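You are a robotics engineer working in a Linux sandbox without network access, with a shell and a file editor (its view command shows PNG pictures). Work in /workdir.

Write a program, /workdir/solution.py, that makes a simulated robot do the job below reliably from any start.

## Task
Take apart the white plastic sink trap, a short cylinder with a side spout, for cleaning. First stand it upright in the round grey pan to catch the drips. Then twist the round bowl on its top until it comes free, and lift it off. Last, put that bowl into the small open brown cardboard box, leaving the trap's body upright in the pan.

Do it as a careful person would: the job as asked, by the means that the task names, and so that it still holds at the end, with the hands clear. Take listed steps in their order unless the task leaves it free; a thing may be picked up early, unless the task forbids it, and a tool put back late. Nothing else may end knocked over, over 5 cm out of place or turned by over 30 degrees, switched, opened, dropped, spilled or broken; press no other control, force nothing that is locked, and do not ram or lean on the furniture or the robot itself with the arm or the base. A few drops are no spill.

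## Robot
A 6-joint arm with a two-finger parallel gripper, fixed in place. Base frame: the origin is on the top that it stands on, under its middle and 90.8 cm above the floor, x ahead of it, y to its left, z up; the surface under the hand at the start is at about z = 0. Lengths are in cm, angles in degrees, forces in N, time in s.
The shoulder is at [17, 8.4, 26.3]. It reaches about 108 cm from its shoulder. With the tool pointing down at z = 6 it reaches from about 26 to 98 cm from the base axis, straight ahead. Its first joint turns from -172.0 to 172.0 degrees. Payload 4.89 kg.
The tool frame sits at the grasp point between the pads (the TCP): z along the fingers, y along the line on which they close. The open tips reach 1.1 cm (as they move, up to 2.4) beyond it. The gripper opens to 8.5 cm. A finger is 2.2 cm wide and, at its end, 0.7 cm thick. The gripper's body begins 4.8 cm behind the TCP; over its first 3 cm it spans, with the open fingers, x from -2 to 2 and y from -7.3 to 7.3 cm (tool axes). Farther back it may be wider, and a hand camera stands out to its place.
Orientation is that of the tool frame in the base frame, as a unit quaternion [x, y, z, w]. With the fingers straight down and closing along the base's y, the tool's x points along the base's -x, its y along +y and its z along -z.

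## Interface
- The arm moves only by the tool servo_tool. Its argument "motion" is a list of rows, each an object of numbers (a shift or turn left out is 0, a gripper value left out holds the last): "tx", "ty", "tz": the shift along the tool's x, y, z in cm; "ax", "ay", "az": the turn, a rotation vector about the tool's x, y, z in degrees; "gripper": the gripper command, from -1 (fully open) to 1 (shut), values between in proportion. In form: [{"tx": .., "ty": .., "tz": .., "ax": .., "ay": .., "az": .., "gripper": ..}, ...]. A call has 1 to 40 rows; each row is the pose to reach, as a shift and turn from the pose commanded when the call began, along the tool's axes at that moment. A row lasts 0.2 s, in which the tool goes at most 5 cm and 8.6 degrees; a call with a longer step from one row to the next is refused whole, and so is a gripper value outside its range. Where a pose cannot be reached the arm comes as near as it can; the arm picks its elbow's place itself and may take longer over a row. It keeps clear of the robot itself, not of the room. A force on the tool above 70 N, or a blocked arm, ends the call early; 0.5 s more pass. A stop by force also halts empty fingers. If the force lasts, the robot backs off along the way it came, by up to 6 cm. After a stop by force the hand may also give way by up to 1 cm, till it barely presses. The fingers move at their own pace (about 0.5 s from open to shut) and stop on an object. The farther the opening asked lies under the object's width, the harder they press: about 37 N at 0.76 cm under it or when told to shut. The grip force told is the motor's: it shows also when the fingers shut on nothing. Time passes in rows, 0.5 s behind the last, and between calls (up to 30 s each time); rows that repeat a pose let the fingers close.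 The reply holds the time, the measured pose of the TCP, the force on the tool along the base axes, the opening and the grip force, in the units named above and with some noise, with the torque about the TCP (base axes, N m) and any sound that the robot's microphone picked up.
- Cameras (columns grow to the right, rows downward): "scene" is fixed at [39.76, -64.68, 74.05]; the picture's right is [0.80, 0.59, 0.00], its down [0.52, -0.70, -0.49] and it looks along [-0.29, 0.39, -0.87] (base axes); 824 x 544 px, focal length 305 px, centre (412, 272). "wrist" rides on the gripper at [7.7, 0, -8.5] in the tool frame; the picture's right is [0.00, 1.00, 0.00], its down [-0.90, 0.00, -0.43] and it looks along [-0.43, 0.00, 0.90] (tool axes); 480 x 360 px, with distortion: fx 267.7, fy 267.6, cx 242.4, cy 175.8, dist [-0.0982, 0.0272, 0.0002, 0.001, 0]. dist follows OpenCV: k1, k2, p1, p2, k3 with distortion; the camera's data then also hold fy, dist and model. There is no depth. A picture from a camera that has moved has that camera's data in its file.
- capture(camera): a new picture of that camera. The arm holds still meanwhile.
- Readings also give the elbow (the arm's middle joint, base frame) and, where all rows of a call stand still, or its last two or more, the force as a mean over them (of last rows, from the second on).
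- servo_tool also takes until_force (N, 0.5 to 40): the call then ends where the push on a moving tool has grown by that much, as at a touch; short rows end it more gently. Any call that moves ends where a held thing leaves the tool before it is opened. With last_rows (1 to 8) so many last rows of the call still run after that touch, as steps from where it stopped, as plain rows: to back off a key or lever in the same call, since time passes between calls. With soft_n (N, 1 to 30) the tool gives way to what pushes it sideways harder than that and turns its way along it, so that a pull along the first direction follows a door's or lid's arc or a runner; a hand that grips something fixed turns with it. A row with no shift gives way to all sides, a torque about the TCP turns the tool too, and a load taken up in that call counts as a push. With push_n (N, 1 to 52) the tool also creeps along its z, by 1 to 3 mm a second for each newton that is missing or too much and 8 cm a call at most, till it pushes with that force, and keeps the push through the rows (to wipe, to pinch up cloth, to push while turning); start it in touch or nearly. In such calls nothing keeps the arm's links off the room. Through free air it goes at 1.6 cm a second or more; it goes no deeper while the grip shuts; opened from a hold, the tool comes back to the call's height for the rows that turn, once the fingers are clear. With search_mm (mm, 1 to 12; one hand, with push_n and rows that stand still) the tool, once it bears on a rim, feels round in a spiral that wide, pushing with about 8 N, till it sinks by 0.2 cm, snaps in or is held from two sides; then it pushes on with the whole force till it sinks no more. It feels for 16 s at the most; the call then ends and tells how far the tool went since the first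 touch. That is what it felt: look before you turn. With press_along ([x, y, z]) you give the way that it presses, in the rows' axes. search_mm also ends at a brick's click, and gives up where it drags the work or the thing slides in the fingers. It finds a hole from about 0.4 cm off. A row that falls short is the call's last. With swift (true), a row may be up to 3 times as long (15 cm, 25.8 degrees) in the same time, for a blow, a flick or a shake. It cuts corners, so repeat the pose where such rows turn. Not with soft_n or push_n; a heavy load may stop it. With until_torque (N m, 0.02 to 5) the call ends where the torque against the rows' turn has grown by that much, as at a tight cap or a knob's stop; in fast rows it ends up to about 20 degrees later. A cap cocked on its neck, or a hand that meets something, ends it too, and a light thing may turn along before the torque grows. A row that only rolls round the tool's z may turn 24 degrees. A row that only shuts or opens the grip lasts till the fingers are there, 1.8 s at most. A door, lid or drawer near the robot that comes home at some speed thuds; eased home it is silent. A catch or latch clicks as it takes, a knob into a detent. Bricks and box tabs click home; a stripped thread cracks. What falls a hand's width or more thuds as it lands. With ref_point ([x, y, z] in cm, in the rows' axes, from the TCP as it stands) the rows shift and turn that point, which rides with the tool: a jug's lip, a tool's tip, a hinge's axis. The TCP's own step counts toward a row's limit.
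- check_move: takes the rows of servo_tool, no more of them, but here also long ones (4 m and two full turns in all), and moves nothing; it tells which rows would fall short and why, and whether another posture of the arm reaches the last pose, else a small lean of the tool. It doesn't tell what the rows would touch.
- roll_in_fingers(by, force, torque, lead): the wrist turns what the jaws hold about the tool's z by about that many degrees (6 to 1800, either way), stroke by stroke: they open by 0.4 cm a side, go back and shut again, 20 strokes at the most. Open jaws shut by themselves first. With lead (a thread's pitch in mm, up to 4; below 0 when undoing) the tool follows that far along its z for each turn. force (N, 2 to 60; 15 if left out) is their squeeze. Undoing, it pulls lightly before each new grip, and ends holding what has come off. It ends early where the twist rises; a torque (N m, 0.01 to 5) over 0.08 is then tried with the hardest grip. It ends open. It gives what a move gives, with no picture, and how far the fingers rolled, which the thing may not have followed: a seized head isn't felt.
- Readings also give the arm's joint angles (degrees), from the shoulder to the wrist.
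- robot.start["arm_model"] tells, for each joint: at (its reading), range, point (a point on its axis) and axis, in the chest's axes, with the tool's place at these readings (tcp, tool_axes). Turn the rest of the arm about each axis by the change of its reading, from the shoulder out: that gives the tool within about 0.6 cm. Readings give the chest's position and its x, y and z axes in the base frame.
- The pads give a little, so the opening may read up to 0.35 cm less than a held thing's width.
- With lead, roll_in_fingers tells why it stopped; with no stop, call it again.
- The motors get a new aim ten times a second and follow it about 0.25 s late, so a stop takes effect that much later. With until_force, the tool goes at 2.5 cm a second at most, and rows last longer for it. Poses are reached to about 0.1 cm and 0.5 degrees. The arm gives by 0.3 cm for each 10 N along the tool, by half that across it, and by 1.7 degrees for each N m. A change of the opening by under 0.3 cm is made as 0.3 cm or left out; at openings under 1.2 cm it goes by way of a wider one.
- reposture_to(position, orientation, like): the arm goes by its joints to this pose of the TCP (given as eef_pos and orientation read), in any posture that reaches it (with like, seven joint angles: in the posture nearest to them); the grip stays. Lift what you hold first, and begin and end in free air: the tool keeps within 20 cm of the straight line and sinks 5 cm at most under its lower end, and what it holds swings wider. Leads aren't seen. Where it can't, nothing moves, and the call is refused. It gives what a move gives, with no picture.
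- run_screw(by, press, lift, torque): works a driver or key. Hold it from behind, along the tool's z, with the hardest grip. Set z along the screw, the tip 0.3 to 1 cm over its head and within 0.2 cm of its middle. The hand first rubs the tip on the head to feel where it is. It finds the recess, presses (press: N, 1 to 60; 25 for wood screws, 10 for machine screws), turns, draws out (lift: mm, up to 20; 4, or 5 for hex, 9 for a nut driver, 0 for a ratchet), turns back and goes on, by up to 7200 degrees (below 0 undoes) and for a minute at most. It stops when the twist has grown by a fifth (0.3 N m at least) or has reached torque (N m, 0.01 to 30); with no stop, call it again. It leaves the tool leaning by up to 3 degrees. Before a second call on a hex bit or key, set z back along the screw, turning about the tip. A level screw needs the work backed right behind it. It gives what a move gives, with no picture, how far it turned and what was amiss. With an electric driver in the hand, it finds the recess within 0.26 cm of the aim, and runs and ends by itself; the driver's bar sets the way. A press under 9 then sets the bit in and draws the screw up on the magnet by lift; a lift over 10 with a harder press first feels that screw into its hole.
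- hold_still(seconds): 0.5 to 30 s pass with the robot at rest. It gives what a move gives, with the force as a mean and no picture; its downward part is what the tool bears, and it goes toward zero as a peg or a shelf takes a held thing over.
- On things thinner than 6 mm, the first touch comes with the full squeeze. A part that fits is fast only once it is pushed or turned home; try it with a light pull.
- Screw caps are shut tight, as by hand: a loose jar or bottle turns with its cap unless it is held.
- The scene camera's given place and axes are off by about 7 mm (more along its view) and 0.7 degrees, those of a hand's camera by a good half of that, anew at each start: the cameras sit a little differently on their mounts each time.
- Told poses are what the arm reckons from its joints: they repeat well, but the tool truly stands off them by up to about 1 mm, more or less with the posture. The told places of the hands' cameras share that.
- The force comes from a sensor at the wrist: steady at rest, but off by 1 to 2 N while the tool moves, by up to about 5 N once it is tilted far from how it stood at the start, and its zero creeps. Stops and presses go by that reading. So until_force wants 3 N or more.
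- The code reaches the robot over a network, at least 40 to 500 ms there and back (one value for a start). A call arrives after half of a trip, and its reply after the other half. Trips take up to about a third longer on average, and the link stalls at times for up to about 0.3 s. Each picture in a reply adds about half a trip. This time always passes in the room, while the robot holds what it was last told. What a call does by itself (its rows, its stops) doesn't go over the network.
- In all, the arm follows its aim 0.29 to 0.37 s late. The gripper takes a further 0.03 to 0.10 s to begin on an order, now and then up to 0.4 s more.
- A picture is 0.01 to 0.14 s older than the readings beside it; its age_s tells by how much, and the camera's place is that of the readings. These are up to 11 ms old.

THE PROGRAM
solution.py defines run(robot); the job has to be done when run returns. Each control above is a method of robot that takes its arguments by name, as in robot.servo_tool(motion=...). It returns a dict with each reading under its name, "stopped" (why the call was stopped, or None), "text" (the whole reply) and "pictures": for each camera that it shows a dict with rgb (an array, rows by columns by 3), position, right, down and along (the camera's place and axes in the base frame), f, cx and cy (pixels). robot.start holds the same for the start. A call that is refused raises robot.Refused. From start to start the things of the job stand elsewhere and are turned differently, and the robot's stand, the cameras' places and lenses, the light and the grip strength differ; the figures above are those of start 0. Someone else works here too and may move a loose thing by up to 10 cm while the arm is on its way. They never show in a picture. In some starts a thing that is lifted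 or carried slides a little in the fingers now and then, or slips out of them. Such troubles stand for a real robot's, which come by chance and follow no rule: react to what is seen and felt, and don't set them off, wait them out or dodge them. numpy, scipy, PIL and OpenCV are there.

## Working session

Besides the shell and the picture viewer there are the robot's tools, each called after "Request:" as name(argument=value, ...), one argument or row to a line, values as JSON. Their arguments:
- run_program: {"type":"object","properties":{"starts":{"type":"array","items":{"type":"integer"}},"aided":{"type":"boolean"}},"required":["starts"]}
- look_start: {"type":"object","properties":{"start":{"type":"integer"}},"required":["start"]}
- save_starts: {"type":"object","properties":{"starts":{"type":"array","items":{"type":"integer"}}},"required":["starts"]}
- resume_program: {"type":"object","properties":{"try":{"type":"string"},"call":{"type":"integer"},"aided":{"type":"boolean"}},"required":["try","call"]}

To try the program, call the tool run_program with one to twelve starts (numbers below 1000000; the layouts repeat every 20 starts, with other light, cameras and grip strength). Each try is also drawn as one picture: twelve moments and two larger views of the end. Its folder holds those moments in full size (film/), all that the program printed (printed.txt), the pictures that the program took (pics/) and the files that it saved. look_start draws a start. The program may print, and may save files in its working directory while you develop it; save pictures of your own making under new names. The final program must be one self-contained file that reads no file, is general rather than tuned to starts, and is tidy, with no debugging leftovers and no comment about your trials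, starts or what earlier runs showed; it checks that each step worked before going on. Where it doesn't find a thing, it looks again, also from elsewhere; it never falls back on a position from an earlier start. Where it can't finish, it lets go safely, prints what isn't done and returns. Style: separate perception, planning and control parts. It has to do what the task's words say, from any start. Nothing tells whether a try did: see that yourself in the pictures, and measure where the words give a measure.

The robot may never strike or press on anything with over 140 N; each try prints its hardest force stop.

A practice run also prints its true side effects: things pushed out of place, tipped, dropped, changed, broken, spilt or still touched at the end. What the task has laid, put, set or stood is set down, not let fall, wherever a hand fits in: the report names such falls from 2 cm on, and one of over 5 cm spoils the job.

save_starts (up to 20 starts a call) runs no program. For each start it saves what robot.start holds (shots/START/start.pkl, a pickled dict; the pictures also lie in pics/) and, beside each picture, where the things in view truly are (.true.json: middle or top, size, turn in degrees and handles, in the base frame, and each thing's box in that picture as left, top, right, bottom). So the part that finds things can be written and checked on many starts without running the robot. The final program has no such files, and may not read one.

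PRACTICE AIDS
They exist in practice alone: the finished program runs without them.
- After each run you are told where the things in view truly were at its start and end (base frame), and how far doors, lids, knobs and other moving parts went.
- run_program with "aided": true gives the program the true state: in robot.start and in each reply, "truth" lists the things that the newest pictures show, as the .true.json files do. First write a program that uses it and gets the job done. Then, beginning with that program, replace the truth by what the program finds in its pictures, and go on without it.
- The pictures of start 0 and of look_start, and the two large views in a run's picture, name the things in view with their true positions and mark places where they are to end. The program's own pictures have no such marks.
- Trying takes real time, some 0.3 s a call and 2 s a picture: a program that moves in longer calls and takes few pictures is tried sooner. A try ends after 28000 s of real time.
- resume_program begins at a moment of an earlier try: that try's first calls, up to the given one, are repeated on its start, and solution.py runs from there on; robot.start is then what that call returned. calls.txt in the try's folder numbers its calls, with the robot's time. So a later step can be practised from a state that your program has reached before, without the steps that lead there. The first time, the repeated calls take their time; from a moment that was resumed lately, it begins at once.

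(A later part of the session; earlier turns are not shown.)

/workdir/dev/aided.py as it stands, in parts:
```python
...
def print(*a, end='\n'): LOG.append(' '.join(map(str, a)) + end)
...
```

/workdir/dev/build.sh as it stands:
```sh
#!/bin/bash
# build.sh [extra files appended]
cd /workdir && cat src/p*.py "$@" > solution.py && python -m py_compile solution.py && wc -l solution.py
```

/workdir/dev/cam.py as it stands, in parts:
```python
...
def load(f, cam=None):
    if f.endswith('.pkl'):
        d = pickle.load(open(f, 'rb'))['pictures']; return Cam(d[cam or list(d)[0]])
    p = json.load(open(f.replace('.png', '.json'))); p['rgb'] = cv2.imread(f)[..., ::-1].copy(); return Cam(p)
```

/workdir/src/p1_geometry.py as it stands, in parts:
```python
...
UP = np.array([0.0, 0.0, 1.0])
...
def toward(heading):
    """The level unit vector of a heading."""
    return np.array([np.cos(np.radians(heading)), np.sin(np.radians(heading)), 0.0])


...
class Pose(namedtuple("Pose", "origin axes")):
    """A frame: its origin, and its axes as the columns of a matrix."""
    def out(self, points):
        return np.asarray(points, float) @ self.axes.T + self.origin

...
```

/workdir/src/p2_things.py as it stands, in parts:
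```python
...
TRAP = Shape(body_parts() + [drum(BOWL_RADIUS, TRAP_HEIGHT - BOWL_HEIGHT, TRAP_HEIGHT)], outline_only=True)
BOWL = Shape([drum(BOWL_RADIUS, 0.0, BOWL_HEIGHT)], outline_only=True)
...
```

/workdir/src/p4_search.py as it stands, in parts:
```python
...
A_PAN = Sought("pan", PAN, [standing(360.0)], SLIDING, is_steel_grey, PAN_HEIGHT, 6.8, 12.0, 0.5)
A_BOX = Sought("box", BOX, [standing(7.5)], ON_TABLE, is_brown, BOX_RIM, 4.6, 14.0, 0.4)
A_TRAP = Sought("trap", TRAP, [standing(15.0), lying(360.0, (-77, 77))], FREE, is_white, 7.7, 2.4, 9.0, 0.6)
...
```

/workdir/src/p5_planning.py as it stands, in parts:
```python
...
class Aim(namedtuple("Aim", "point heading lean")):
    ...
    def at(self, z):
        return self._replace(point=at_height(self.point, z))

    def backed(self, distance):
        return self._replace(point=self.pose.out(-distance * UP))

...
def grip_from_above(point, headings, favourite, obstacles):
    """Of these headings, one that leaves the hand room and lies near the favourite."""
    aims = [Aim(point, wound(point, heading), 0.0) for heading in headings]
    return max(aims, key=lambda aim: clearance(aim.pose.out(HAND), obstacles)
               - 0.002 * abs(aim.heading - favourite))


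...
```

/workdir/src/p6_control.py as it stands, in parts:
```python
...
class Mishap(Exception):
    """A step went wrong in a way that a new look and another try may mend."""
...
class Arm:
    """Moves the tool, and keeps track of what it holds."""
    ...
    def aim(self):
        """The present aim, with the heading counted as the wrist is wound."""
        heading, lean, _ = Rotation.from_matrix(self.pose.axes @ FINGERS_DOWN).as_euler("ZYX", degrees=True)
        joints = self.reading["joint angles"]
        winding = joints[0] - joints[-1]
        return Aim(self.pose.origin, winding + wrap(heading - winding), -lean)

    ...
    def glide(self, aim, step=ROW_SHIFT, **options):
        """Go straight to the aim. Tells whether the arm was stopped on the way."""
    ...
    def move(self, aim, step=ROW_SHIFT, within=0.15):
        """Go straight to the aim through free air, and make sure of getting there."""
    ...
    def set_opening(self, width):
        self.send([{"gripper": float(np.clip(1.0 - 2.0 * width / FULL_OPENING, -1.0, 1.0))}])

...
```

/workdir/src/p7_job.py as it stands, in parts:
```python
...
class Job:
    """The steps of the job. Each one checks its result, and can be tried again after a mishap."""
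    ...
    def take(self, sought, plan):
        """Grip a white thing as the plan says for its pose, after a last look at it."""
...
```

View /workdir/runs/015_start225/film.png

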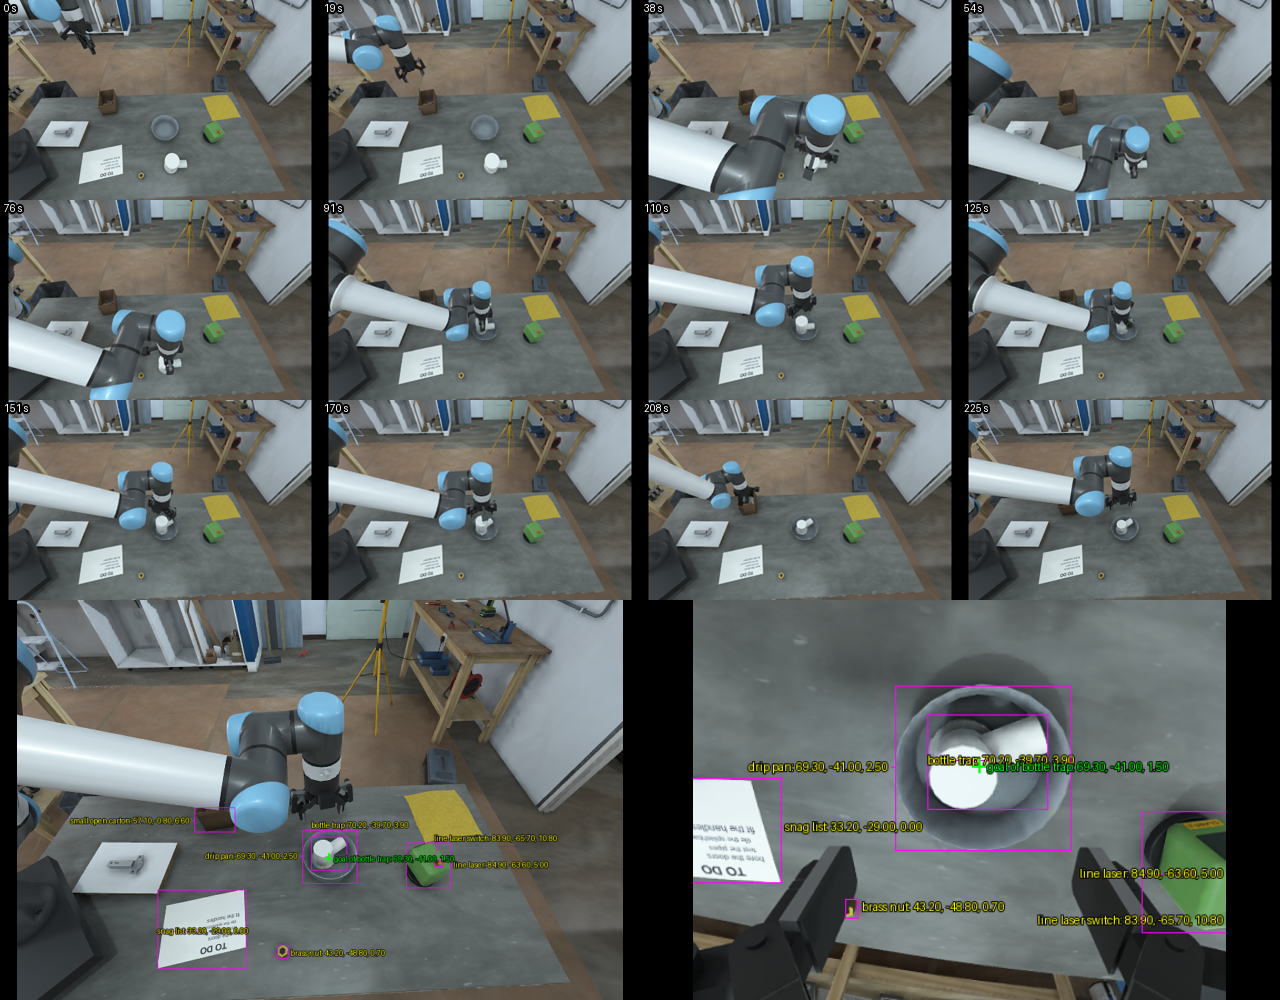

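View /tmp/m.png

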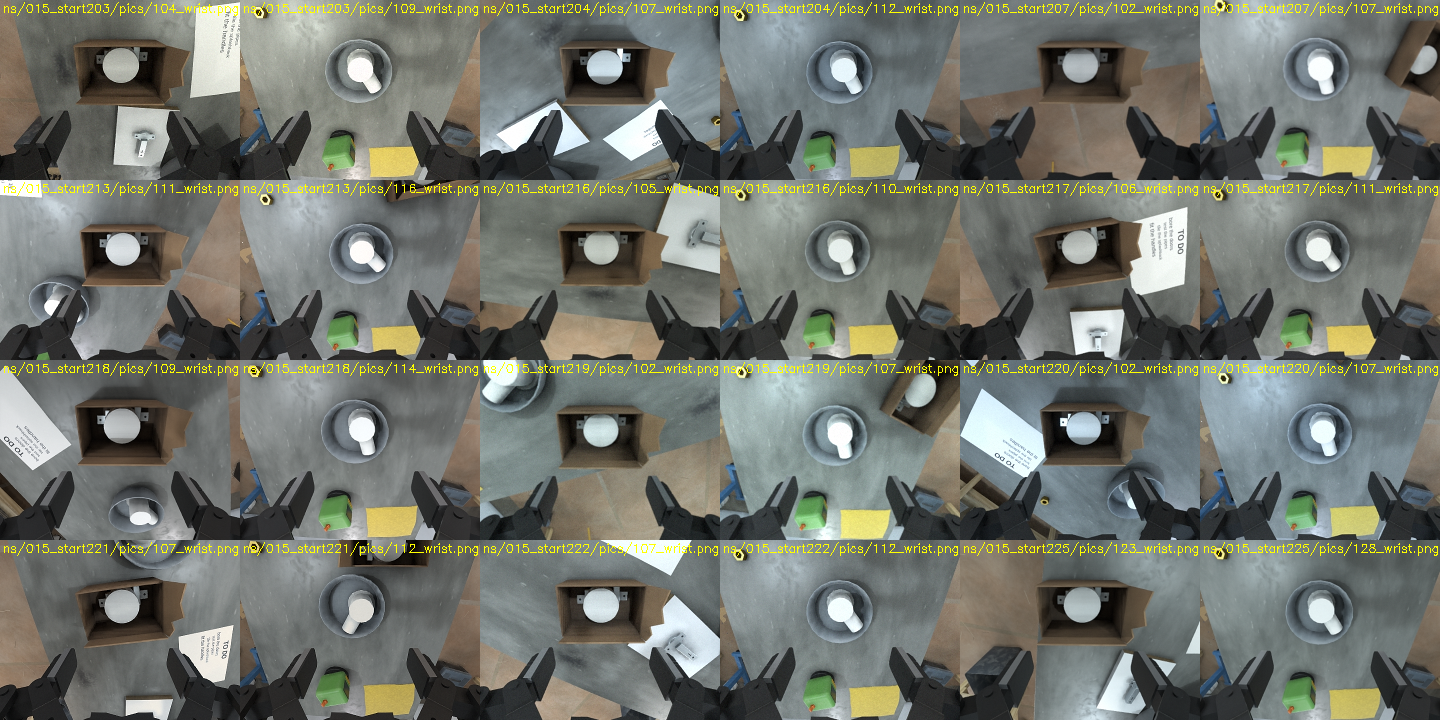

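```bash
cd /workdir && cat > dev/fault.py <<'EOF'


# ---- development fault injection ----
_F = {}
_send = Arm.send
def _faulty_send(self, rows, **options):
    f = _F.get('drop')
    if f and self.load is not None and self.load.shape is f['shape'] and 'push_n' not in options and 'gripper' not in rows[0] and f['armed']():
        steps = np.linalg.norm(np.diff([[0, 0, 0]] + [[r.get(k, 0) for k in ('tx', 'ty', 'tz')] for r in rows], axis=0), axis=1)
        cum = np.cumsum(steps)
        if cum[-1] >= f['after']:
            k = int(np.searchsorted(cum, f['after']))
            rows = [dict(r) for r in rows[:k + 3]]
            for r in rows[k:]: r['gripper'] = -1.0
            del _F['drop']
            self.load = None
            self.reading = self.robot.servo_tool(motion=rows)
            self.reading = self.robot.hold_still(seconds=1.0)
            print('INJECTED drop at', self.pose.origin.round(1))
            raise Mishap("the load slipped out of the fingers")
        f['after'] -= cum[-1]
    return _send(self, rows, **options)
Arm.send = _faulty_send

def _stale(job, sought, rng):
    s = job.layout.sightings[sought.name]
    d = rng.uniform(3, 10) * toward(rng.uniform(0, 360))
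    job.layout.sightings[sought.name] = s._replace(pose=Pose(s.pose.origin + d, s.pose.axes), views=[])
    if sought.name in job.expected: job.expected[sought.name] = job.layout[sought]
    print('INJECTED stale', sought.name, d.round(1))

def _tip(job, rng):
    arm, layout = job.arm, job.layout
    pose = job.expected.pop('trap')
    head = pose.yaw + rng.choice([0, 1, 2, 3, 4, 5, 6, 7, 8, 9, 10, 11, 12, 13]) * 360 / 14
    job.expected['trap'] = pose
    job.take(A_TRAP, lambda p: grip_from_above(p.out(7.35 * UP), [head], 0, []))
    arm.move(arm.aim.at(11.0))
    shift = np.array([-6.0, 6.0, 0.0]) if pose.origin[1] < -20 else np.array([-8.0, 0.0, 0.0])
    lean = -35.0 if np.cos(np.radians(arm.aim.heading - pose.yaw)) > 0 else 35.0
    arm.move(arm.aim._replace(point=arm.pose.origin + shift, lean=1.3 * lean))
    arm.glide(arm.aim.at(4.0), step=0.5, until_force=4)
    arm.load = None
    arm.set_opening(8.5)
    arm.move(arm.aim.backed(9), within=2)
    print('INJECTED tip', round(head - pose.yaw))

_survey = Job.survey
def _faulty_survey(job):
    _survey(job)
    rng = np.random.default_rng(int(np.asarray(job.robot.start['pictures']['scene']['rgb']).sum()))
    _F.clear()
    kind = FAULTS[rng.integers(len(FAULTS))]
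    if 'stale' in kind:
        for s in (A_TRAP, A_PAN, A_BOX): _stale(job, s, rng)
    if 'droptrap' in kind: _F['drop'] = dict(shape=TRAP, after=rng.uniform(8, 30), armed=lambda: True)
    if 'dropbowl' in kind: _F['drop'] = dict(shape=BOWL, after=rng.uniform(*BOWL_SPAN), armed=lambda: job.turn_left <= 1.0)
    if 'tip' in kind: _tip(job, rng)
    if 'short' in kind: job.turn_left = 60.0
Job.survey = _faulty_survey
BOWL_SPAN = (3, 45)
EOF
echo "FAULTS=['droptrap']" > /tmp/k.py; dev/build.sh dev/trace.py dev/fault.py /tmp/k.py
```

```text
1239 solution.py
```

Request:
run_program(
  starts=[0,1,2,7,4,19],
  aided=true,
)

```text
start 0: the program ran to its end; ended at 245 s after 107 calls; force stops 0; side effects: bottle trap tipped; picture: runs/016_start0/film.png
truly, at the start (base frame, cm): bottle trap middle [57.9, -57.9, 3.5], turned -45.0 degrees; drip pan middle [69.3, -41.0, 2.5], turned -45.0 degrees; trap bowl middle [56.6, -56.6, 7.8], turned -45.0 degrees; small open carton middle [53.3, -22.6, 6.6], turned -84.0 degrees; hinge plate middle [49.6, -22.6, 0.9], turned -85.0 degrees; snag list middle [33.2, -29.0, 0.0], its own corners [[46.1, -28.9, 0.0], [28.9, -16.8, 0.1], [20.3, -29.1, 0.0], [37.5, -41.2, 0.0]], 100% lying open
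truly, at the end (base frame, cm): bottle trap middle [47.0, -52.8, 3.1], turned -145.0 degrees; drip pan middle [69.3, -41.0, 2.5], turned -45.0 degrees; trap bowl middle [46.2, -48.2, 3.5], turned -145.0 degrees; small open carton middle [53.3, -22.6, 6.6], turned -84.0 degrees; brass nut middle [42.2, -49.7, 0.7], turned -47.0 degrees; snag list middle [33.2, -29.0, 0.0], its own corners [[46.1, -28.9, 0.0], [28.9, -16.8, 0.1], [20.3, -29.1, 0.0], [37.5, -41.2, 0.0]], 100% lying open
truly, parts that move: hinge adjusting screw turns from 0 (shut) to 360 (open) degrees: -0 at the start, -0 to -0 on the way, -0 at the end; line laser switch turns from 0 (shut) to 50 (open) degrees: -0 at the start, -0 to -0 on the way, -0 at the end
INJECTED drop at [ 66.6 -42.   14.8]
Mishap: the load slipped out of the fingers.
Mishap: a place is out of the arm's reach.
Mishap: a place is out of the arm's reach.
Mishap: a place is out of the arm's reach.
Mishap: a place is out of the arm's reach.
Mishap: a place is out of the arm's reach.
Stopped: too many mishaps. Not done: stand the trap in the pan; twist the bowl free and lift it off; put the bowl in the box; make sure that the body is upright in the pan.

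start 1: the program ran to its end; ended at 374 s after 197 calls; force stops 0; side effects: bottle trap tipped; picture: runs/016_start1/film.png
truly, at the start (base frame, cm): bottle trap middle [58.0, -57.9, 3.5], turned -45.0 degrees; drip pan middle [69.3, -41.0, 2.5], turned -45.0 degrees; trap bowl middle [56.6, -56.5, 7.8], turned -45.0 degrees; small open carton middle [63.1, -26.5, 6.6], turned 139.0 degrees; hinge plate middle [65.8, -24.0, 0.9], turned 138.0 degrees
truly, at the end (base frame, cm): bottle trap middle [71.9, -42.6, 4.7], turned -41.0 degrees; drip pan middle [70.5, -40.7, 2.5], turned -46.0 degrees; trap bowl middle [73.4, -38.3, 3.9], turned -41.0 degrees; small open carton middle [63.1, -26.5, 6.6], turned 139.0 degrees; hinge plate middle [65.8, -24.0, 0.9], turned 138.0 degrees; line laser switch middle [83.9, -65.7, 10.8], turned to -0.0 degrees (shut 0.0, open 50.0); line laser middle [84.9, -63.6, 5.0], turned 155.0 degrees; duster middle [109.2, -57.9, 0.1], its own corners [[95.0, -59.6, 0.1], [110.4, -71.9, 0.1], [122.8, -56.4, 0.1], [107.4, -44.1, 0.1]], 100% lying open; brass nut middle [43.2, -48.8, 0.7], turned -45.0 degrees
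truly, parts that move: line laser switch turns from 0 (shut) to 50 (open) degrees: -0 at the start, -0 to -0 on the way, -0 at the end
INJECTED drop at [ 70.5 -39.3  14.8]
Mishap: the load slipped out of the fingers.
Mishap: the trap is not where it was seen.
Mishap: the trap is not where it was seen.
Mishap: the trap is not where it was seen.
Mishap: the trap is not where it was seen.
Mishap: the trap is not where it was seen.
Stopped: too many mishaps. Not done: stand the trap in the pan; twist the bowl free and lift it off; put the bowl in the box; make sure that the body is upright in the pan.

start 2: the program ran to its end; ended at 244 s after 95 calls; force stops 0; side effects: bottle trap tipped; picture: runs/016_start2/film.png
truly, at the start (base frame, cm): bottle trap middle [58.0, -57.9, 3.5], turned -45.0 degrees; drip pan middle [69.3, -41.0, 2.5], turned -45.0 degrees; trap bowl middle [56.6, -56.5, 7.8], turned -45.0 degrees; small open carton middle [44.3, -14.2, 6.6], turned 78.0 degrees; snag list middle [33.2, -29.0, 0.0], its own corners [[46.1, -28.8, 0.0], [28.9, -16.8, 0.1], [20.3, -29.1, 0.0], [37.5, -41.1, 0.0]], 100% lying open; brass nut middle [43.2, -48.8, 0.7], turned -45.0 degrees
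truly, at the end (base frame, cm): bottle trap middle [53.4, -55.9, 3.1], turned -100.0 degrees; drip pan middle [69.3, -41.0, 2.5], turned -45.0 degrees; trap bowl middle [49.6, -53.3, 3.5], turned -100.0 degrees; small open carton middle [44.3, -14.2, 6.6], turned 78.0 degrees; brass nut middle [43.2, -48.8, 0.7], turned -45.0 degrees; snag list middle [33.2, -29.0, 0.0], its own corners [[46.1, -28.8, 0.0], [28.9, -16.8, 0.1], [20.3, -29.1, 0.0], [37.5, -41.1, 0.0]], 100% lying open
truly, parts that move: hinge adjusting screw turns from 0 (shut) to 360 (open) degrees: -0 at the start, -0 to -0 on the way, -0 at the end; line laser switch turns from 0 (shut) to 50 (open) degrees: -0 at the start, -0 to -0 on the way, -0 at the end
INJECTED drop at [ 66.6 -42.   14.7]
Mishap: the load slipped out of the fingers.
Mishap: a place is out of the arm's reach.
Mishap: a place is out of the arm's reach.
Mishap: a place is out of the arm's reach.
Mishap: a place is out of the arm's reach.
Mishap: a place is out of the arm's reach.
Stopped: too many mishaps. Not done: stand the trap in the pan; twist the bowl free and lift it off; put the bowl in the box; make sure that the body is upright in the pan.

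start 7: the program ran to its end; ended at 204 s after 101 calls; force stops 0; side effects: none; picture: runs/016_start7/film.png
truly, at the start (base frame, cm): bottle trap middle [82.0, 0.0, 3.5], turned 0.0 degrees; drip pan middle [78.0, 20.0, 2.5], turned 0.0 degrees; trap bowl middle [80.0, 0.0, 7.8], turned 0.0 degrees; small open carton middle [70.8, 45.5, 6.6], turned 80.0 degrees
truly, at the end (base frame, cm): bottle trap middle [77.1, 21.1, 3.9], turned 69.0 degrees; drip pan middle [78.1, 20.0, 2.5], turned 0.0 degrees; trap bowl middle [71.6, 45.0, 3.6], turned -127.0 degrees; small open carton middle [70.8, 45.5, 6.6], turned 80.0 degrees; line laser switch middle [105.8, 12.8, 10.8], turned to -0.0 degrees (shut 0.0, open 50.0); line laser middle [105.0, 15.0, 5.0], turned -160.0 degrees; brass nut middle [65.0, -4.0, 0.7], turned 0.0 degrees; snag list middle [44.0, 3.0, 0.0], its own corners [[53.0, 12.2, 0.0], [32.4, 8.6, 0.1], [35.0, -6.2, 0.0], [55.6, -2.6, 0.0]], 100% lying open
truly, parts that move: line laser switch turns from 0 (shut) to 50 (open) degrees: -0 at the start, -0 to -0 on the way, -0 at the end; top narrow island unit drawer slides from 0 (shut) to 475 (open) mm: 0 at the start, 0 to 0 on the way, 0 at the end
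INJECTED drop at [76.2 20.8 14.8]
Mishap: the load slipped out of the fingers.
Done: the bowl is in the box, and the body stands upright in the pan.

start 4: the program ran to its end; ended at 392 s after 189 calls; force stops 0; side effects: bottle trap tipped; picture: runs/016_start4/film.png
truly, at the start (base frame, cm): bottle trap middle [58.0, -57.9, 3.5], turned -45.0 degrees; drip pan middle [69.3, -41.0, 2.5], turned -45.0 degrees; trap bowl middle [56.6, -56.5, 7.8], turned -45.0 degrees; small open carton middle [52.9, -12.6, 6.6], turned -168.0 degrees; hinge plate middle [52.5, -8.9, 0.9], turned -169.0 degrees; hinge plate middle [54.6, -14.9, 0.9], turned -167.0 degrees
truly, at the end (base frame, cm): bottle trap middle [59.1, -40.0, 4.7], turned 31.0 degrees; drip pan middle [70.2, -40.7, 2.5], turned -47.0 degrees; trap bowl middle [55.6, -37.1, 3.5], turned 31.0 degrees; small open carton middle [52.9, -12.6, 6.6], turned -168.0 degrees; snag list middle [33.2, -29.0, 0.0], its own corners [[46.1, -28.8, 0.0], [28.9, -16.8, 0.1], [20.3, -29.1, 0.0], [37.5, -41.1, 0.0]], 100% lying open; hinge plate middle [52.5, -8.9, 0.9], turned -169.0 degrees; brass nut middle [43.2, -48.8, 0.7], turned -45.0 degrees; hinged side panel middle [26.9, 1.4, 1.9], turned 132.0 degrees
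truly, parts that move: hinge adjusting screw turns from 0 (shut) to 360 (open) degrees: -0 at the start, -0 to -0 on the way, -0 at the end; line laser switch turns from 0 (shut) to 50 (open) degrees: -0 at the start, -0 to -0 on the way, -0 at the end
INJECTED drop at [ 66.6 -42.2  14.8]
Mishap: the load slipped out of the fingers.
Mishap: the trap is not where it was seen.
Mishap: the trap is not where it was seen.
Mishap: the trap is not where it was seen.
Mishap: the trap is not where it was seen.
Mishap: the trap is not where it was seen.
Stopped: too many mishaps. Not done: stand the trap in the pan; twist the bowl free and lift it off; put the bowl in the box; make sure that the body is upright in the pan.

start 19: the program ran to its end; ended at 460 s after 197 calls; force stops 0; side effects: bottle trap tipped; picture: runs/016_start19/film.png
truly, at the start (base frame, cm): bottle trap middle [82.0, 0.0, 3.5], turned 0.0 degrees; drip pan middle [78.0, 20.0, 2.5], turned 0.0 degrees; trap bowl middle [80.0, 0.0, 7.8], turned 0.0 degrees; small open carton middle [64.0, 37.8, 6.6], turned 71.0 degrees; snag list middle [44.0, 3.0, 0.0], its own corners [[53.0, 12.2, 0.0], [32.4, 8.6, 0.1], [35.0, -6.2, 0.0], [55.6, -2.6, 0.0]], 100% lying open; brass nut middle [65.0, -4.0, 0.7], turned 0.0 degrees
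truly, at the end (base frame, cm): bottle trap middle [78.9, 19.9, 3.5], turned 7.0 degrees; drip pan middle [78.0, 20.7, 2.5], turned 2.0 degrees; trap bowl middle [76.5, 23.9, 3.9], turned 7.0 degrees; small open carton middle [64.0, 37.8, 6.6], turned 71.0 degrees; hinge plate middle [67.4, 36.2, 0.9], turned 70.0 degrees; line laser switch middle [105.8, 12.8, 10.8], turned to -0.0 degrees (shut 0.0, open 50.0); line laser middle [105.0, 15.0, 5.0], turned -160.0 degrees; brass nut middle [65.0, -4.0, 0.7], turned 0.0 degrees
truly, parts that move: line laser switch turns from 0 (shut) to 50 (open) degrees: -0 at the start, -0 to -0 on the way, -0 at the end; top narrow island unit drawer slides from 0 (shut) to 475 (open) mm: 0 at the start, 0 to 0 on the way, 0 at the end
INJECTED drop at [76.3 20.8 14.7]
Mishap: the load slipped out of the fingers.
Mishap: the trap is not where it was seen.
Mishap: the trap is not where it was seen.
Mishap: the trap is not where it was seen.
Mishap: the trap is not where it was seen.
Mishap: the trap is not where it was seen.
Stopped: too many mishaps. Not done: stand the trap in the pan; twist the bowl free and lift it off; put the bowl in the box; make sure that the body is upright in the pan.
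```

```bash
cd /workdir && cat dev/mont.py; for s in 0 1 2 4 19; do echo == $s; grep -A22 "stand_trap RAISED Mishap('the load" runs/016_start$s/log.txt | cut -c1-200 | head -16; ls runs/016_start$s/pics | grep png | tr '\n' ' ' | cut -c1-400; echo; done
```

```text
import sys,cv2,numpy as np
def mont(files,out,cols=4,size=(480,360)):
    ims=[]
    for f in files:
        i=cv2.resize(cv2.imread(f) if isinstance(f,str) else f,size,interpolation=cv2.INTER_CUBIC)
        if isinstance(f,str): cv2.putText(i,f[-34:],(2,12),0,0.4,(0,255,255),1)
        ims.append(i)
    while len(ims)%cols: ims.append(ims[0]*0)
    cv2.imwrite(out,np.vstack([np.hstack(ims[i:i+cols]) for i in range(0,len(ims),cols)]))
if __name__=='__main__':
    cols=int(sys.argv[2]); w=int(sys.argv[3])
    mont(sys.argv[4:],sys.argv[1],cols,(w,w*3//4))
== 0
61 stand_trap RAISED Mishap('the load slipped out of the fingers') A(66.61,-41.97,14.84 h-44 l0) F[-0.4, -0.3, -0.2] Tz-0.02 w8.49 g0.0 None
   pic 11 A(65.14,-43.03,24.65 h35 l0)
67 search [trap [66.6, -42.0, 0.0] 14.00] -> []  
   pic 12 A(65.30,-40.58,29.73 h-45 l0)
71 search [trap [66.6, -42.0, 0.0] 14.00] -> [M0.80@(50.85,-54.20,3.41 y-144 t90) M0.57@(50.72,-54.26,3.41 y34 t90) M0.49@(44.49,-46.45,3.41 y35 t90)]  
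   pic 13 A(47.75,-46.80,20.37 h-142 l-0)
76 search [trap [46.4, -47.9, 0.0] 14.00] -> [M0.76@(50.62,-54.16,3.41 y-144 t90) M0.56@(50.49,-54.21,3.41 y34 t90) M0.45@(44.44,-46.21,3.41 y-146 t90)]  
76 enter  -> True  trap (50.61,-54.28,3.53 y-144 t93) [0.00 0.84 0.82] mount [ 0.42 -0.08  0.16  0.32 -0.4   0.08]
   pic 14 A(43.50,-44.06,11.17 h-55 l30)
82 find_again [(50.61,-54.28,3.53 y-144 t93)] -> M0.64@(50.84,-54.54,3.53 y-144 t93)  
   pic 15 A(41.86,-44.58,24.78 h17 l0)
86 search [trap [43.5, -44.1, 0.0] 14.00] -> [M0.80@(50.72,-54.19,3.41 y-144 t90) M0.56@(50.60,-54.23,3.41 y34 t90) M0.44@(45.03,-45.95,3.41 y33 t90)]  
   pic 16 A(45.39,-46.36,25.32 h-63 l-0)
90 search [trap [46.2, -47.9, 0.0] 14.00] -> [M0.79@(50.67,-54.28,3.41 y-145 t90) M0.56@(36.02,-39.03,3.41 y144 t90) M0.55@(50.55,-54.33,3.41 y34 t90)]  
   pic 17 A(47.70,-46.80,20.48 h-142 l-0)
95 search [trap [46.2, -47.9, 0.0] 14.00] -> [M0.78@(50.59,-54.21,3.41 y-145 t90) M0.56@(50.46,-54.26,3.41 y34 t90) M0.45@(44.48,-46.21,3.41 y-147 t90)]  
000_scene.png 000_wrist.png 003_wrist.png 005_wrist.png 008_wrist.png 010_wrist.png 013_wrist.png 015_wrist.png 018_wrist.png 020_wrist.png 023_wrist.png 025_wrist.png 038_wrist.png 040_wrist.png 043_wrist.png 047_wrist.png 050_wrist.png 053_wrist.png 055_wrist.png 059_wrist.png 078_wrist.png 080_wrist.png 083_wrist.png 086_wrist.png 107_wrist.png 110_wrist.png 112_wrist.png 116_wrist.png 

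== 1
61 stand_trap RAISED Mishap('the load slipped out of the fingers') A(70.50,-39.29,14.85 h-97 l-0) F[-0.4, -0.2, -0.4] Tz0.0 w8.51 g0.1 None
   pic 11 A(71.37,-37.79,24.70 h-122 l0)
65 search [trap [70.4, -39.3, 0.0] 14.00] -> [M0.56@(68.08,-44.09,3.41 y-43 t90) M0.53@(68.10,-44.09,3.41 y137 t90) M0.44@(74.89,-36.69,3.41 y138 t90)]  
   pic 12 A(71.95,-37.31,25.39 h-39 l0)
69 search [trap [73.3, -38.5, 0.0] 14.00] -> [M0.64@(68.26,-43.99,3.41 y-44 t90) M0.52@(68.33,-44.02,3.41 y137 t90) M0.49@(75.21,-36.59,3.41 y-41 t90)]  
   pic 13 A(72.21,-39.61,20.43 h40 l-0)
73 search [trap [73.6, -38.4, 0.0] 14.00] -> [M0.46@(75.12,-36.40,3.41 y-43 t90) M0.41@(68.88,-43.65,3.41 y-42 t90) M0.39@(75.17,-36.41,3.41 y135 t90)]  
73 enter  -> True  trap (68.31,-43.90,3.95 y-42 t90) [0.67 0.75 0.85] mount [-0.28  0.08  0.89  0.32 -0.21  0.04]
   pic 14 A(76.65,-34.75,11.94 h-132 l30)
82 find_again [(68.31,-43.90,3.95 y-42 t90)] -> M0.47@(68.05,-44.10,3.95 y-42 t90)  
   pic 15 A(77.43,-33.16,24.74 h-116 l-0)
85 search [trap [76.6, -34.8, 0.0] 14.00] -> [M0.43@(67.98,-44.03,3.41 y136 t90) M0.42@(73.29,-38.44,0.00 y-140 t0) M0.37@(75.72,-36.89,3.41 y137 t90)]  
   pic 16 A(71.95,-37.34,25.41 h-39 l-0)
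89 search [trap [73.3, -38.5, 0.0] 14.00] -> [M0.64@(68.24,-43.93,3.41 y-44 t90) M0.51@(68.30,-43.95,3.41 y137 t90) M0.50@(75.18,-36.55,3.41 y-41 t90)]  
   pic 17 A(72.23,-39.59,20.34 h41 l-0)
93 search [trap [73.6, -38.4, 0.0] 14.00] -> [M0.46@(75.11,-36.41,3.41 y-43 t90) M0.42@(68.72,-43.54,3.41 y-43 t90) M0.37@(75.18,-36.42,3.41 y135 t90)]  
000_scene.png 000_wrist.png 003_wrist.png 005_wrist.png 008_wrist.png 010_wrist.png 013_wrist.png 015_wrist.png 018_wrist.png 020_wrist.png 023_wrist.png 025_wrist.png 037_wrist.png 039_wrist.png 042_wrist.png 047_wrist.png 051_wrist.png 053_wrist.png 056_wrist.png 061_wrist.png 065_wrist.png 067_wrist.png 070_wrist.png 075_wrist.png 080_wrist.png 082_wrist.png 085_wrist.png 090_wrist.png 093_wris

== 2
67 stand_trap RAISED Mishap('the load slipped out of the fingers') A(66.62,-42.03,14.72 h-44 l0) F[0.0, 0.1, -0.6] Tz0.0 w8.51 g0.1 None
   pic 11 A(65.18,-43.01,24.75 h35 l0)
74 search [trap [66.7, -41.9, 0.0] 14.00] -> []  
   pic 12 A(65.43,-40.65,29.66 h-45 l-0)
79 search [trap [66.7, -41.9, 0.0] 14.00] -> [M0.86@(57.11,-54.77,3.41 y-101 t90) M0.62@(57.05,-54.88,3.41 y78 t90) M0.42@(47.11,-53.58,3.41 y-100 t90)]  
   pic 13 A(51.00,-52.30,20.42 h-142 l-0)
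84 search [trap [49.5, -53.4, 0.0] 14.00] -> [M0.79@(56.89,-54.95,3.41 y-101 t90) M0.62@(56.85,-55.02,3.41 y78 t90) M0.41@(32.05,-32.20,3.41 y55 t90)]  
84 enter  -> True  trap (57.01,-54.94,3.61 y-100 t92) [0.00 0.88 0.89] mount [ 0.51  0.11  0.26 -0.02  0.3   0.02]
   pic 14 A(44.83,-52.60,11.33 h-10 l30)
92 find_again [(57.01,-54.94,3.61 y-100 t92)] -> M0.67@(57.37,-54.93,3.61 y-100 t92)  
100 grip [A(49.61,-53.45,3.56 h-11 l30) (57.37,-54.93,3.61 y-100 t92) 6.82] -> None A(49.60,-53.42,3.63 h-11 l30) F[-0.1, 0.0, 0.6] Tz0.02 w6.8 g21.1 
110 stand_trap RAISED Mishap("a place is out of the arm's reach") A(65.90,-42.80,22.83 h-12 l-40) F[0.6, -0.4, -2.1] Tz-0.01 w6.8 g21.1 None
122 lower [A(49.60,-53.42,3.63 h-11 l30) 4] -> None A(49.59,-53.40,3.65 h-11 l30) F[-1.1, 0.1, 0.1] Tz0.02 w6.8 g20.6 
125 put_back [] -> None A(45.17,-52.58,11.48 h-11 l30) F[-0.7, 0.7, -0.1] Tz-0.04 w8.51 g0.0 
   pic 15 A(43.35,-53.07,24.75 h15 l0)
129 search [trap [45.2, -52.6, 0.0] 14.00] -> [M0.86@(57.30,-54.79,3.41 y-100 t90) M0.61@(57.26,-54.81,3.41 y79 t90) M0.46@(47.50,-52.88,3.41 y78 t90)]  
000_scene.png 000_wrist.png 003_wrist.png 005_wrist.png 008_wrist.png 011_wrist.png 013_wrist.png 016_wrist.png 019_wrist.png 021_wrist.png 024_wrist.png 027_wrist.png 039_wrist.png 042_wrist.png 044_wrist.png 049_wrist.png 068_wrist.png 070_wrist.png 073_wrist.png 077_wrist.png 096_wrist.png 099_wrist.png 101_wrist.png 105_wrist.png 

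== 4
63 stand_trap RAISED Mishap('the load slipped out of the fingers') A(66.63,-42.17,14.84 h-43 l0) F[-0.2, -0.1, -0.3] Tz0.0 w8.5 g0.1 None
   pic 11 A(65.13,-43.13,24.68 h35 l0)
69 search [trap [66.6, -42.1, 0.0] 14.00] -> [M0.67@(59.72,-43.89,3.41 y-149 t90) M0.66@(59.72,-43.88,3.41 y31 t90) M0.47@(54.68,-35.33,3.41 y31 t90)]  
   pic 12 A(54.65,-35.92,25.40 h-49 l0)
73 search [trap [55.8, -37.3, 0.0] 14.00] -> [M0.63@(59.58,-44.02,3.41 y30 t90) M0.58@(59.59,-44.02,3.41 y-150 t90) M0.47@(54.60,-35.44,3.41 y30 t90)]  
   pic 13 A(56.93,-35.87,20.42 h-129 l-0)
77 search [trap [55.8, -37.3, 0.0] 14.00] -> [M0.54@(59.50,-43.98,3.41 y30 t90) M0.51@(59.48,-43.99,3.41 y-150 t90) M0.47@(55.01,-35.14,3.41 y-149 t90)]  
77 enter  -> True  trap (59.68,-43.95,3.45 y31 t91) [0.70 0.63 0.52] mount [-0.55 -0.01  0.07 -0.12  0.32 -0.36]
   pic 14 A(53.28,-33.30,11.37 h-59 l30)
83 find_again [(59.68,-43.95,3.45 y31 t91)] -> M0.51@(59.83,-44.25,3.45 y31 t91)  
   pic 15 A(54.41,-31.92,24.70 h-129 l-0)
88 search [trap [53.3, -33.3, 0.0] 14.00] -> [M0.56@(59.55,-43.96,3.41 y30 t90) M0.53@(59.54,-43.97,3.41 y-150 t90) M0.37@(54.66,-35.26,3.41 y-146 t90)]  
   pic 16 A(54.47,-35.95,25.43 h-49 l-0)
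92 search [trap [55.7, -37.3, 0.0] 14.00] -> [M0.63@(59.66,-43.99,3.41 y31 t90) M0.59@(59.66,-43.98,3.41 y-149 t90) M0.47@(54.54,-35.47,3.41 y-149 t90)]  
   pic 17 A(54.18,-38.28,20.40 h31 l-0)
96 search [trap [55.7, -37.4, 0.0] 14.00] -> [M0.66@(59.69,-43.78,3.41 y31 t90) M0.56@(59.70,-43.77,3.41 y-148 t90) M0.49@(54.33,-35.34,3.41 y32 t90)]  
000_scene.png 000_wrist.png 003_wrist.png 005_wrist.png 008_wrist.png 011_wrist.png 013_wrist.png 016_wrist.png 019_wrist.png 021_wrist.png 024_wrist.png 027_wrist.png 039_wrist.png 041_wrist.png 044_wrist.png 048_wrist.png 051_wrist.png 054_wrist.png 057_wrist.png 061_wrist.png 065_wrist.png 067_wrist.png 070_wrist.png 074_wrist.png 078_wrist.png 081_wrist.png 083_wrist.png 087_wrist.png 090_wris

== 19
75 stand_trap RAISED Mishap('the load slipped out of the fingers') A(76.26,20.76,14.72 h-1 l-0) F[1.2, 0.0, 0.1] Tz-0.03 w8.53 g0.1 None
   pic 11 A(75.80,22.45,24.71 h-74 l-0)
81 search [trap [76.3, 20.8, 0.0] 14.00] -> [M0.77@(77.47,15.96,3.41 y6 t90) M0.60@(77.51,16.00,3.41 y-173 t90) M0.41@(76.26,25.93,3.41 y-169 t90)]  
   pic 12 A(74.86,23.38,25.39 h8 l0)
86 search [trap [76.7, 23.6, 0.0] 14.00] -> [M0.82@(77.60,16.18,3.41 y6 t90) M0.57@(77.70,16.23,3.41 y-173 t90) M0.47@(76.40,26.27,3.41 y9 t90)]  
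   pic 13 A(76.84,22.09,20.39 h88 l-0)
91 search [trap [76.9, 23.8, 0.0] 14.00] -> [M0.55@(77.27,16.55,3.41 y4 t90) M0.45@(76.33,26.36,3.41 y-174 t90) M0.43@(76.20,26.39,3.41 y11 t90)]  
91 enter  -> True  trap (77.39,16.24,4.05 y5 t91) [0.82 0.90 0.70] mount [ 0.22  0.42  0.08 -0.21  0.28 -0.29]
   pic 14 A(76.11,28.59,11.90 h-84 l30)
101 find_again [(77.39,16.24,4.05 y5 t91)] -> M0.57@(77.32,16.15,4.05 y5 t91)  
   pic 15 A(75.51,30.34,24.64 h-68 l0)
105 search [trap [76.1, 28.6, 0.0] 14.00] -> [M0.73@(77.56,15.89,3.41 y6 t90) M0.51@(77.49,15.93,3.41 y-174 t90) M0.44@(76.66,21.76,0.00 y-11 t0)]  
   pic 16 A(74.92,23.31,25.39 h8 l-0)
110 search [trap [76.7, 23.5, 0.0] 14.00] -> [M0.83@(77.61,16.18,3.41 y5 t90) M0.58@(77.71,16.22,3.41 y-173 t90) M0.46@(77.32,26.34,3.41 y-175 t90)]  
   pic 17 A(76.77,22.03,20.46 h89 l0)
115 search [trap [76.9, 23.8, 0.0] 14.00] -> [M0.58@(77.27,16.51,3.41 y3 t90) M0.44@(76.18,26.35,3.41 y9 t90) M0.44@(76.33,26.34,3.41 y-174 t90)]  
000_scene.png 000_wrist.png 003_wrist.png 006_wrist.png 008_wrist.png 012_wrist.png 014_wrist.png 017_wrist.png 020_wrist.png 022_wrist.png 025_wrist.png 028_wrist.png 040_wrist.png 043_wrist.png 045_wrist.png 051_wrist.png 055_wrist.png 058_wrist.png 060_wrist.png 065_wrist.png 069_wrist.png 071_wrist.png 074_wrist.png 079_wrist.png 083_wrist.png 086_wrist.png 089_wrist.png 094_wrist.png 097_wris
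```

```bash
cd /workdir/runs && python ../dev/mont.py /tmp/m.png 4 400 016_start0/pics/{040,043,047,053}_wrist.png 016_start1/pics/{037,039,042,047}_wrist.png 016_start4/pics/{039,041,044,048}_wrist.png 016_start19/pics/{040,043,045,051}_wrist.png
```

```text
(no output)
```

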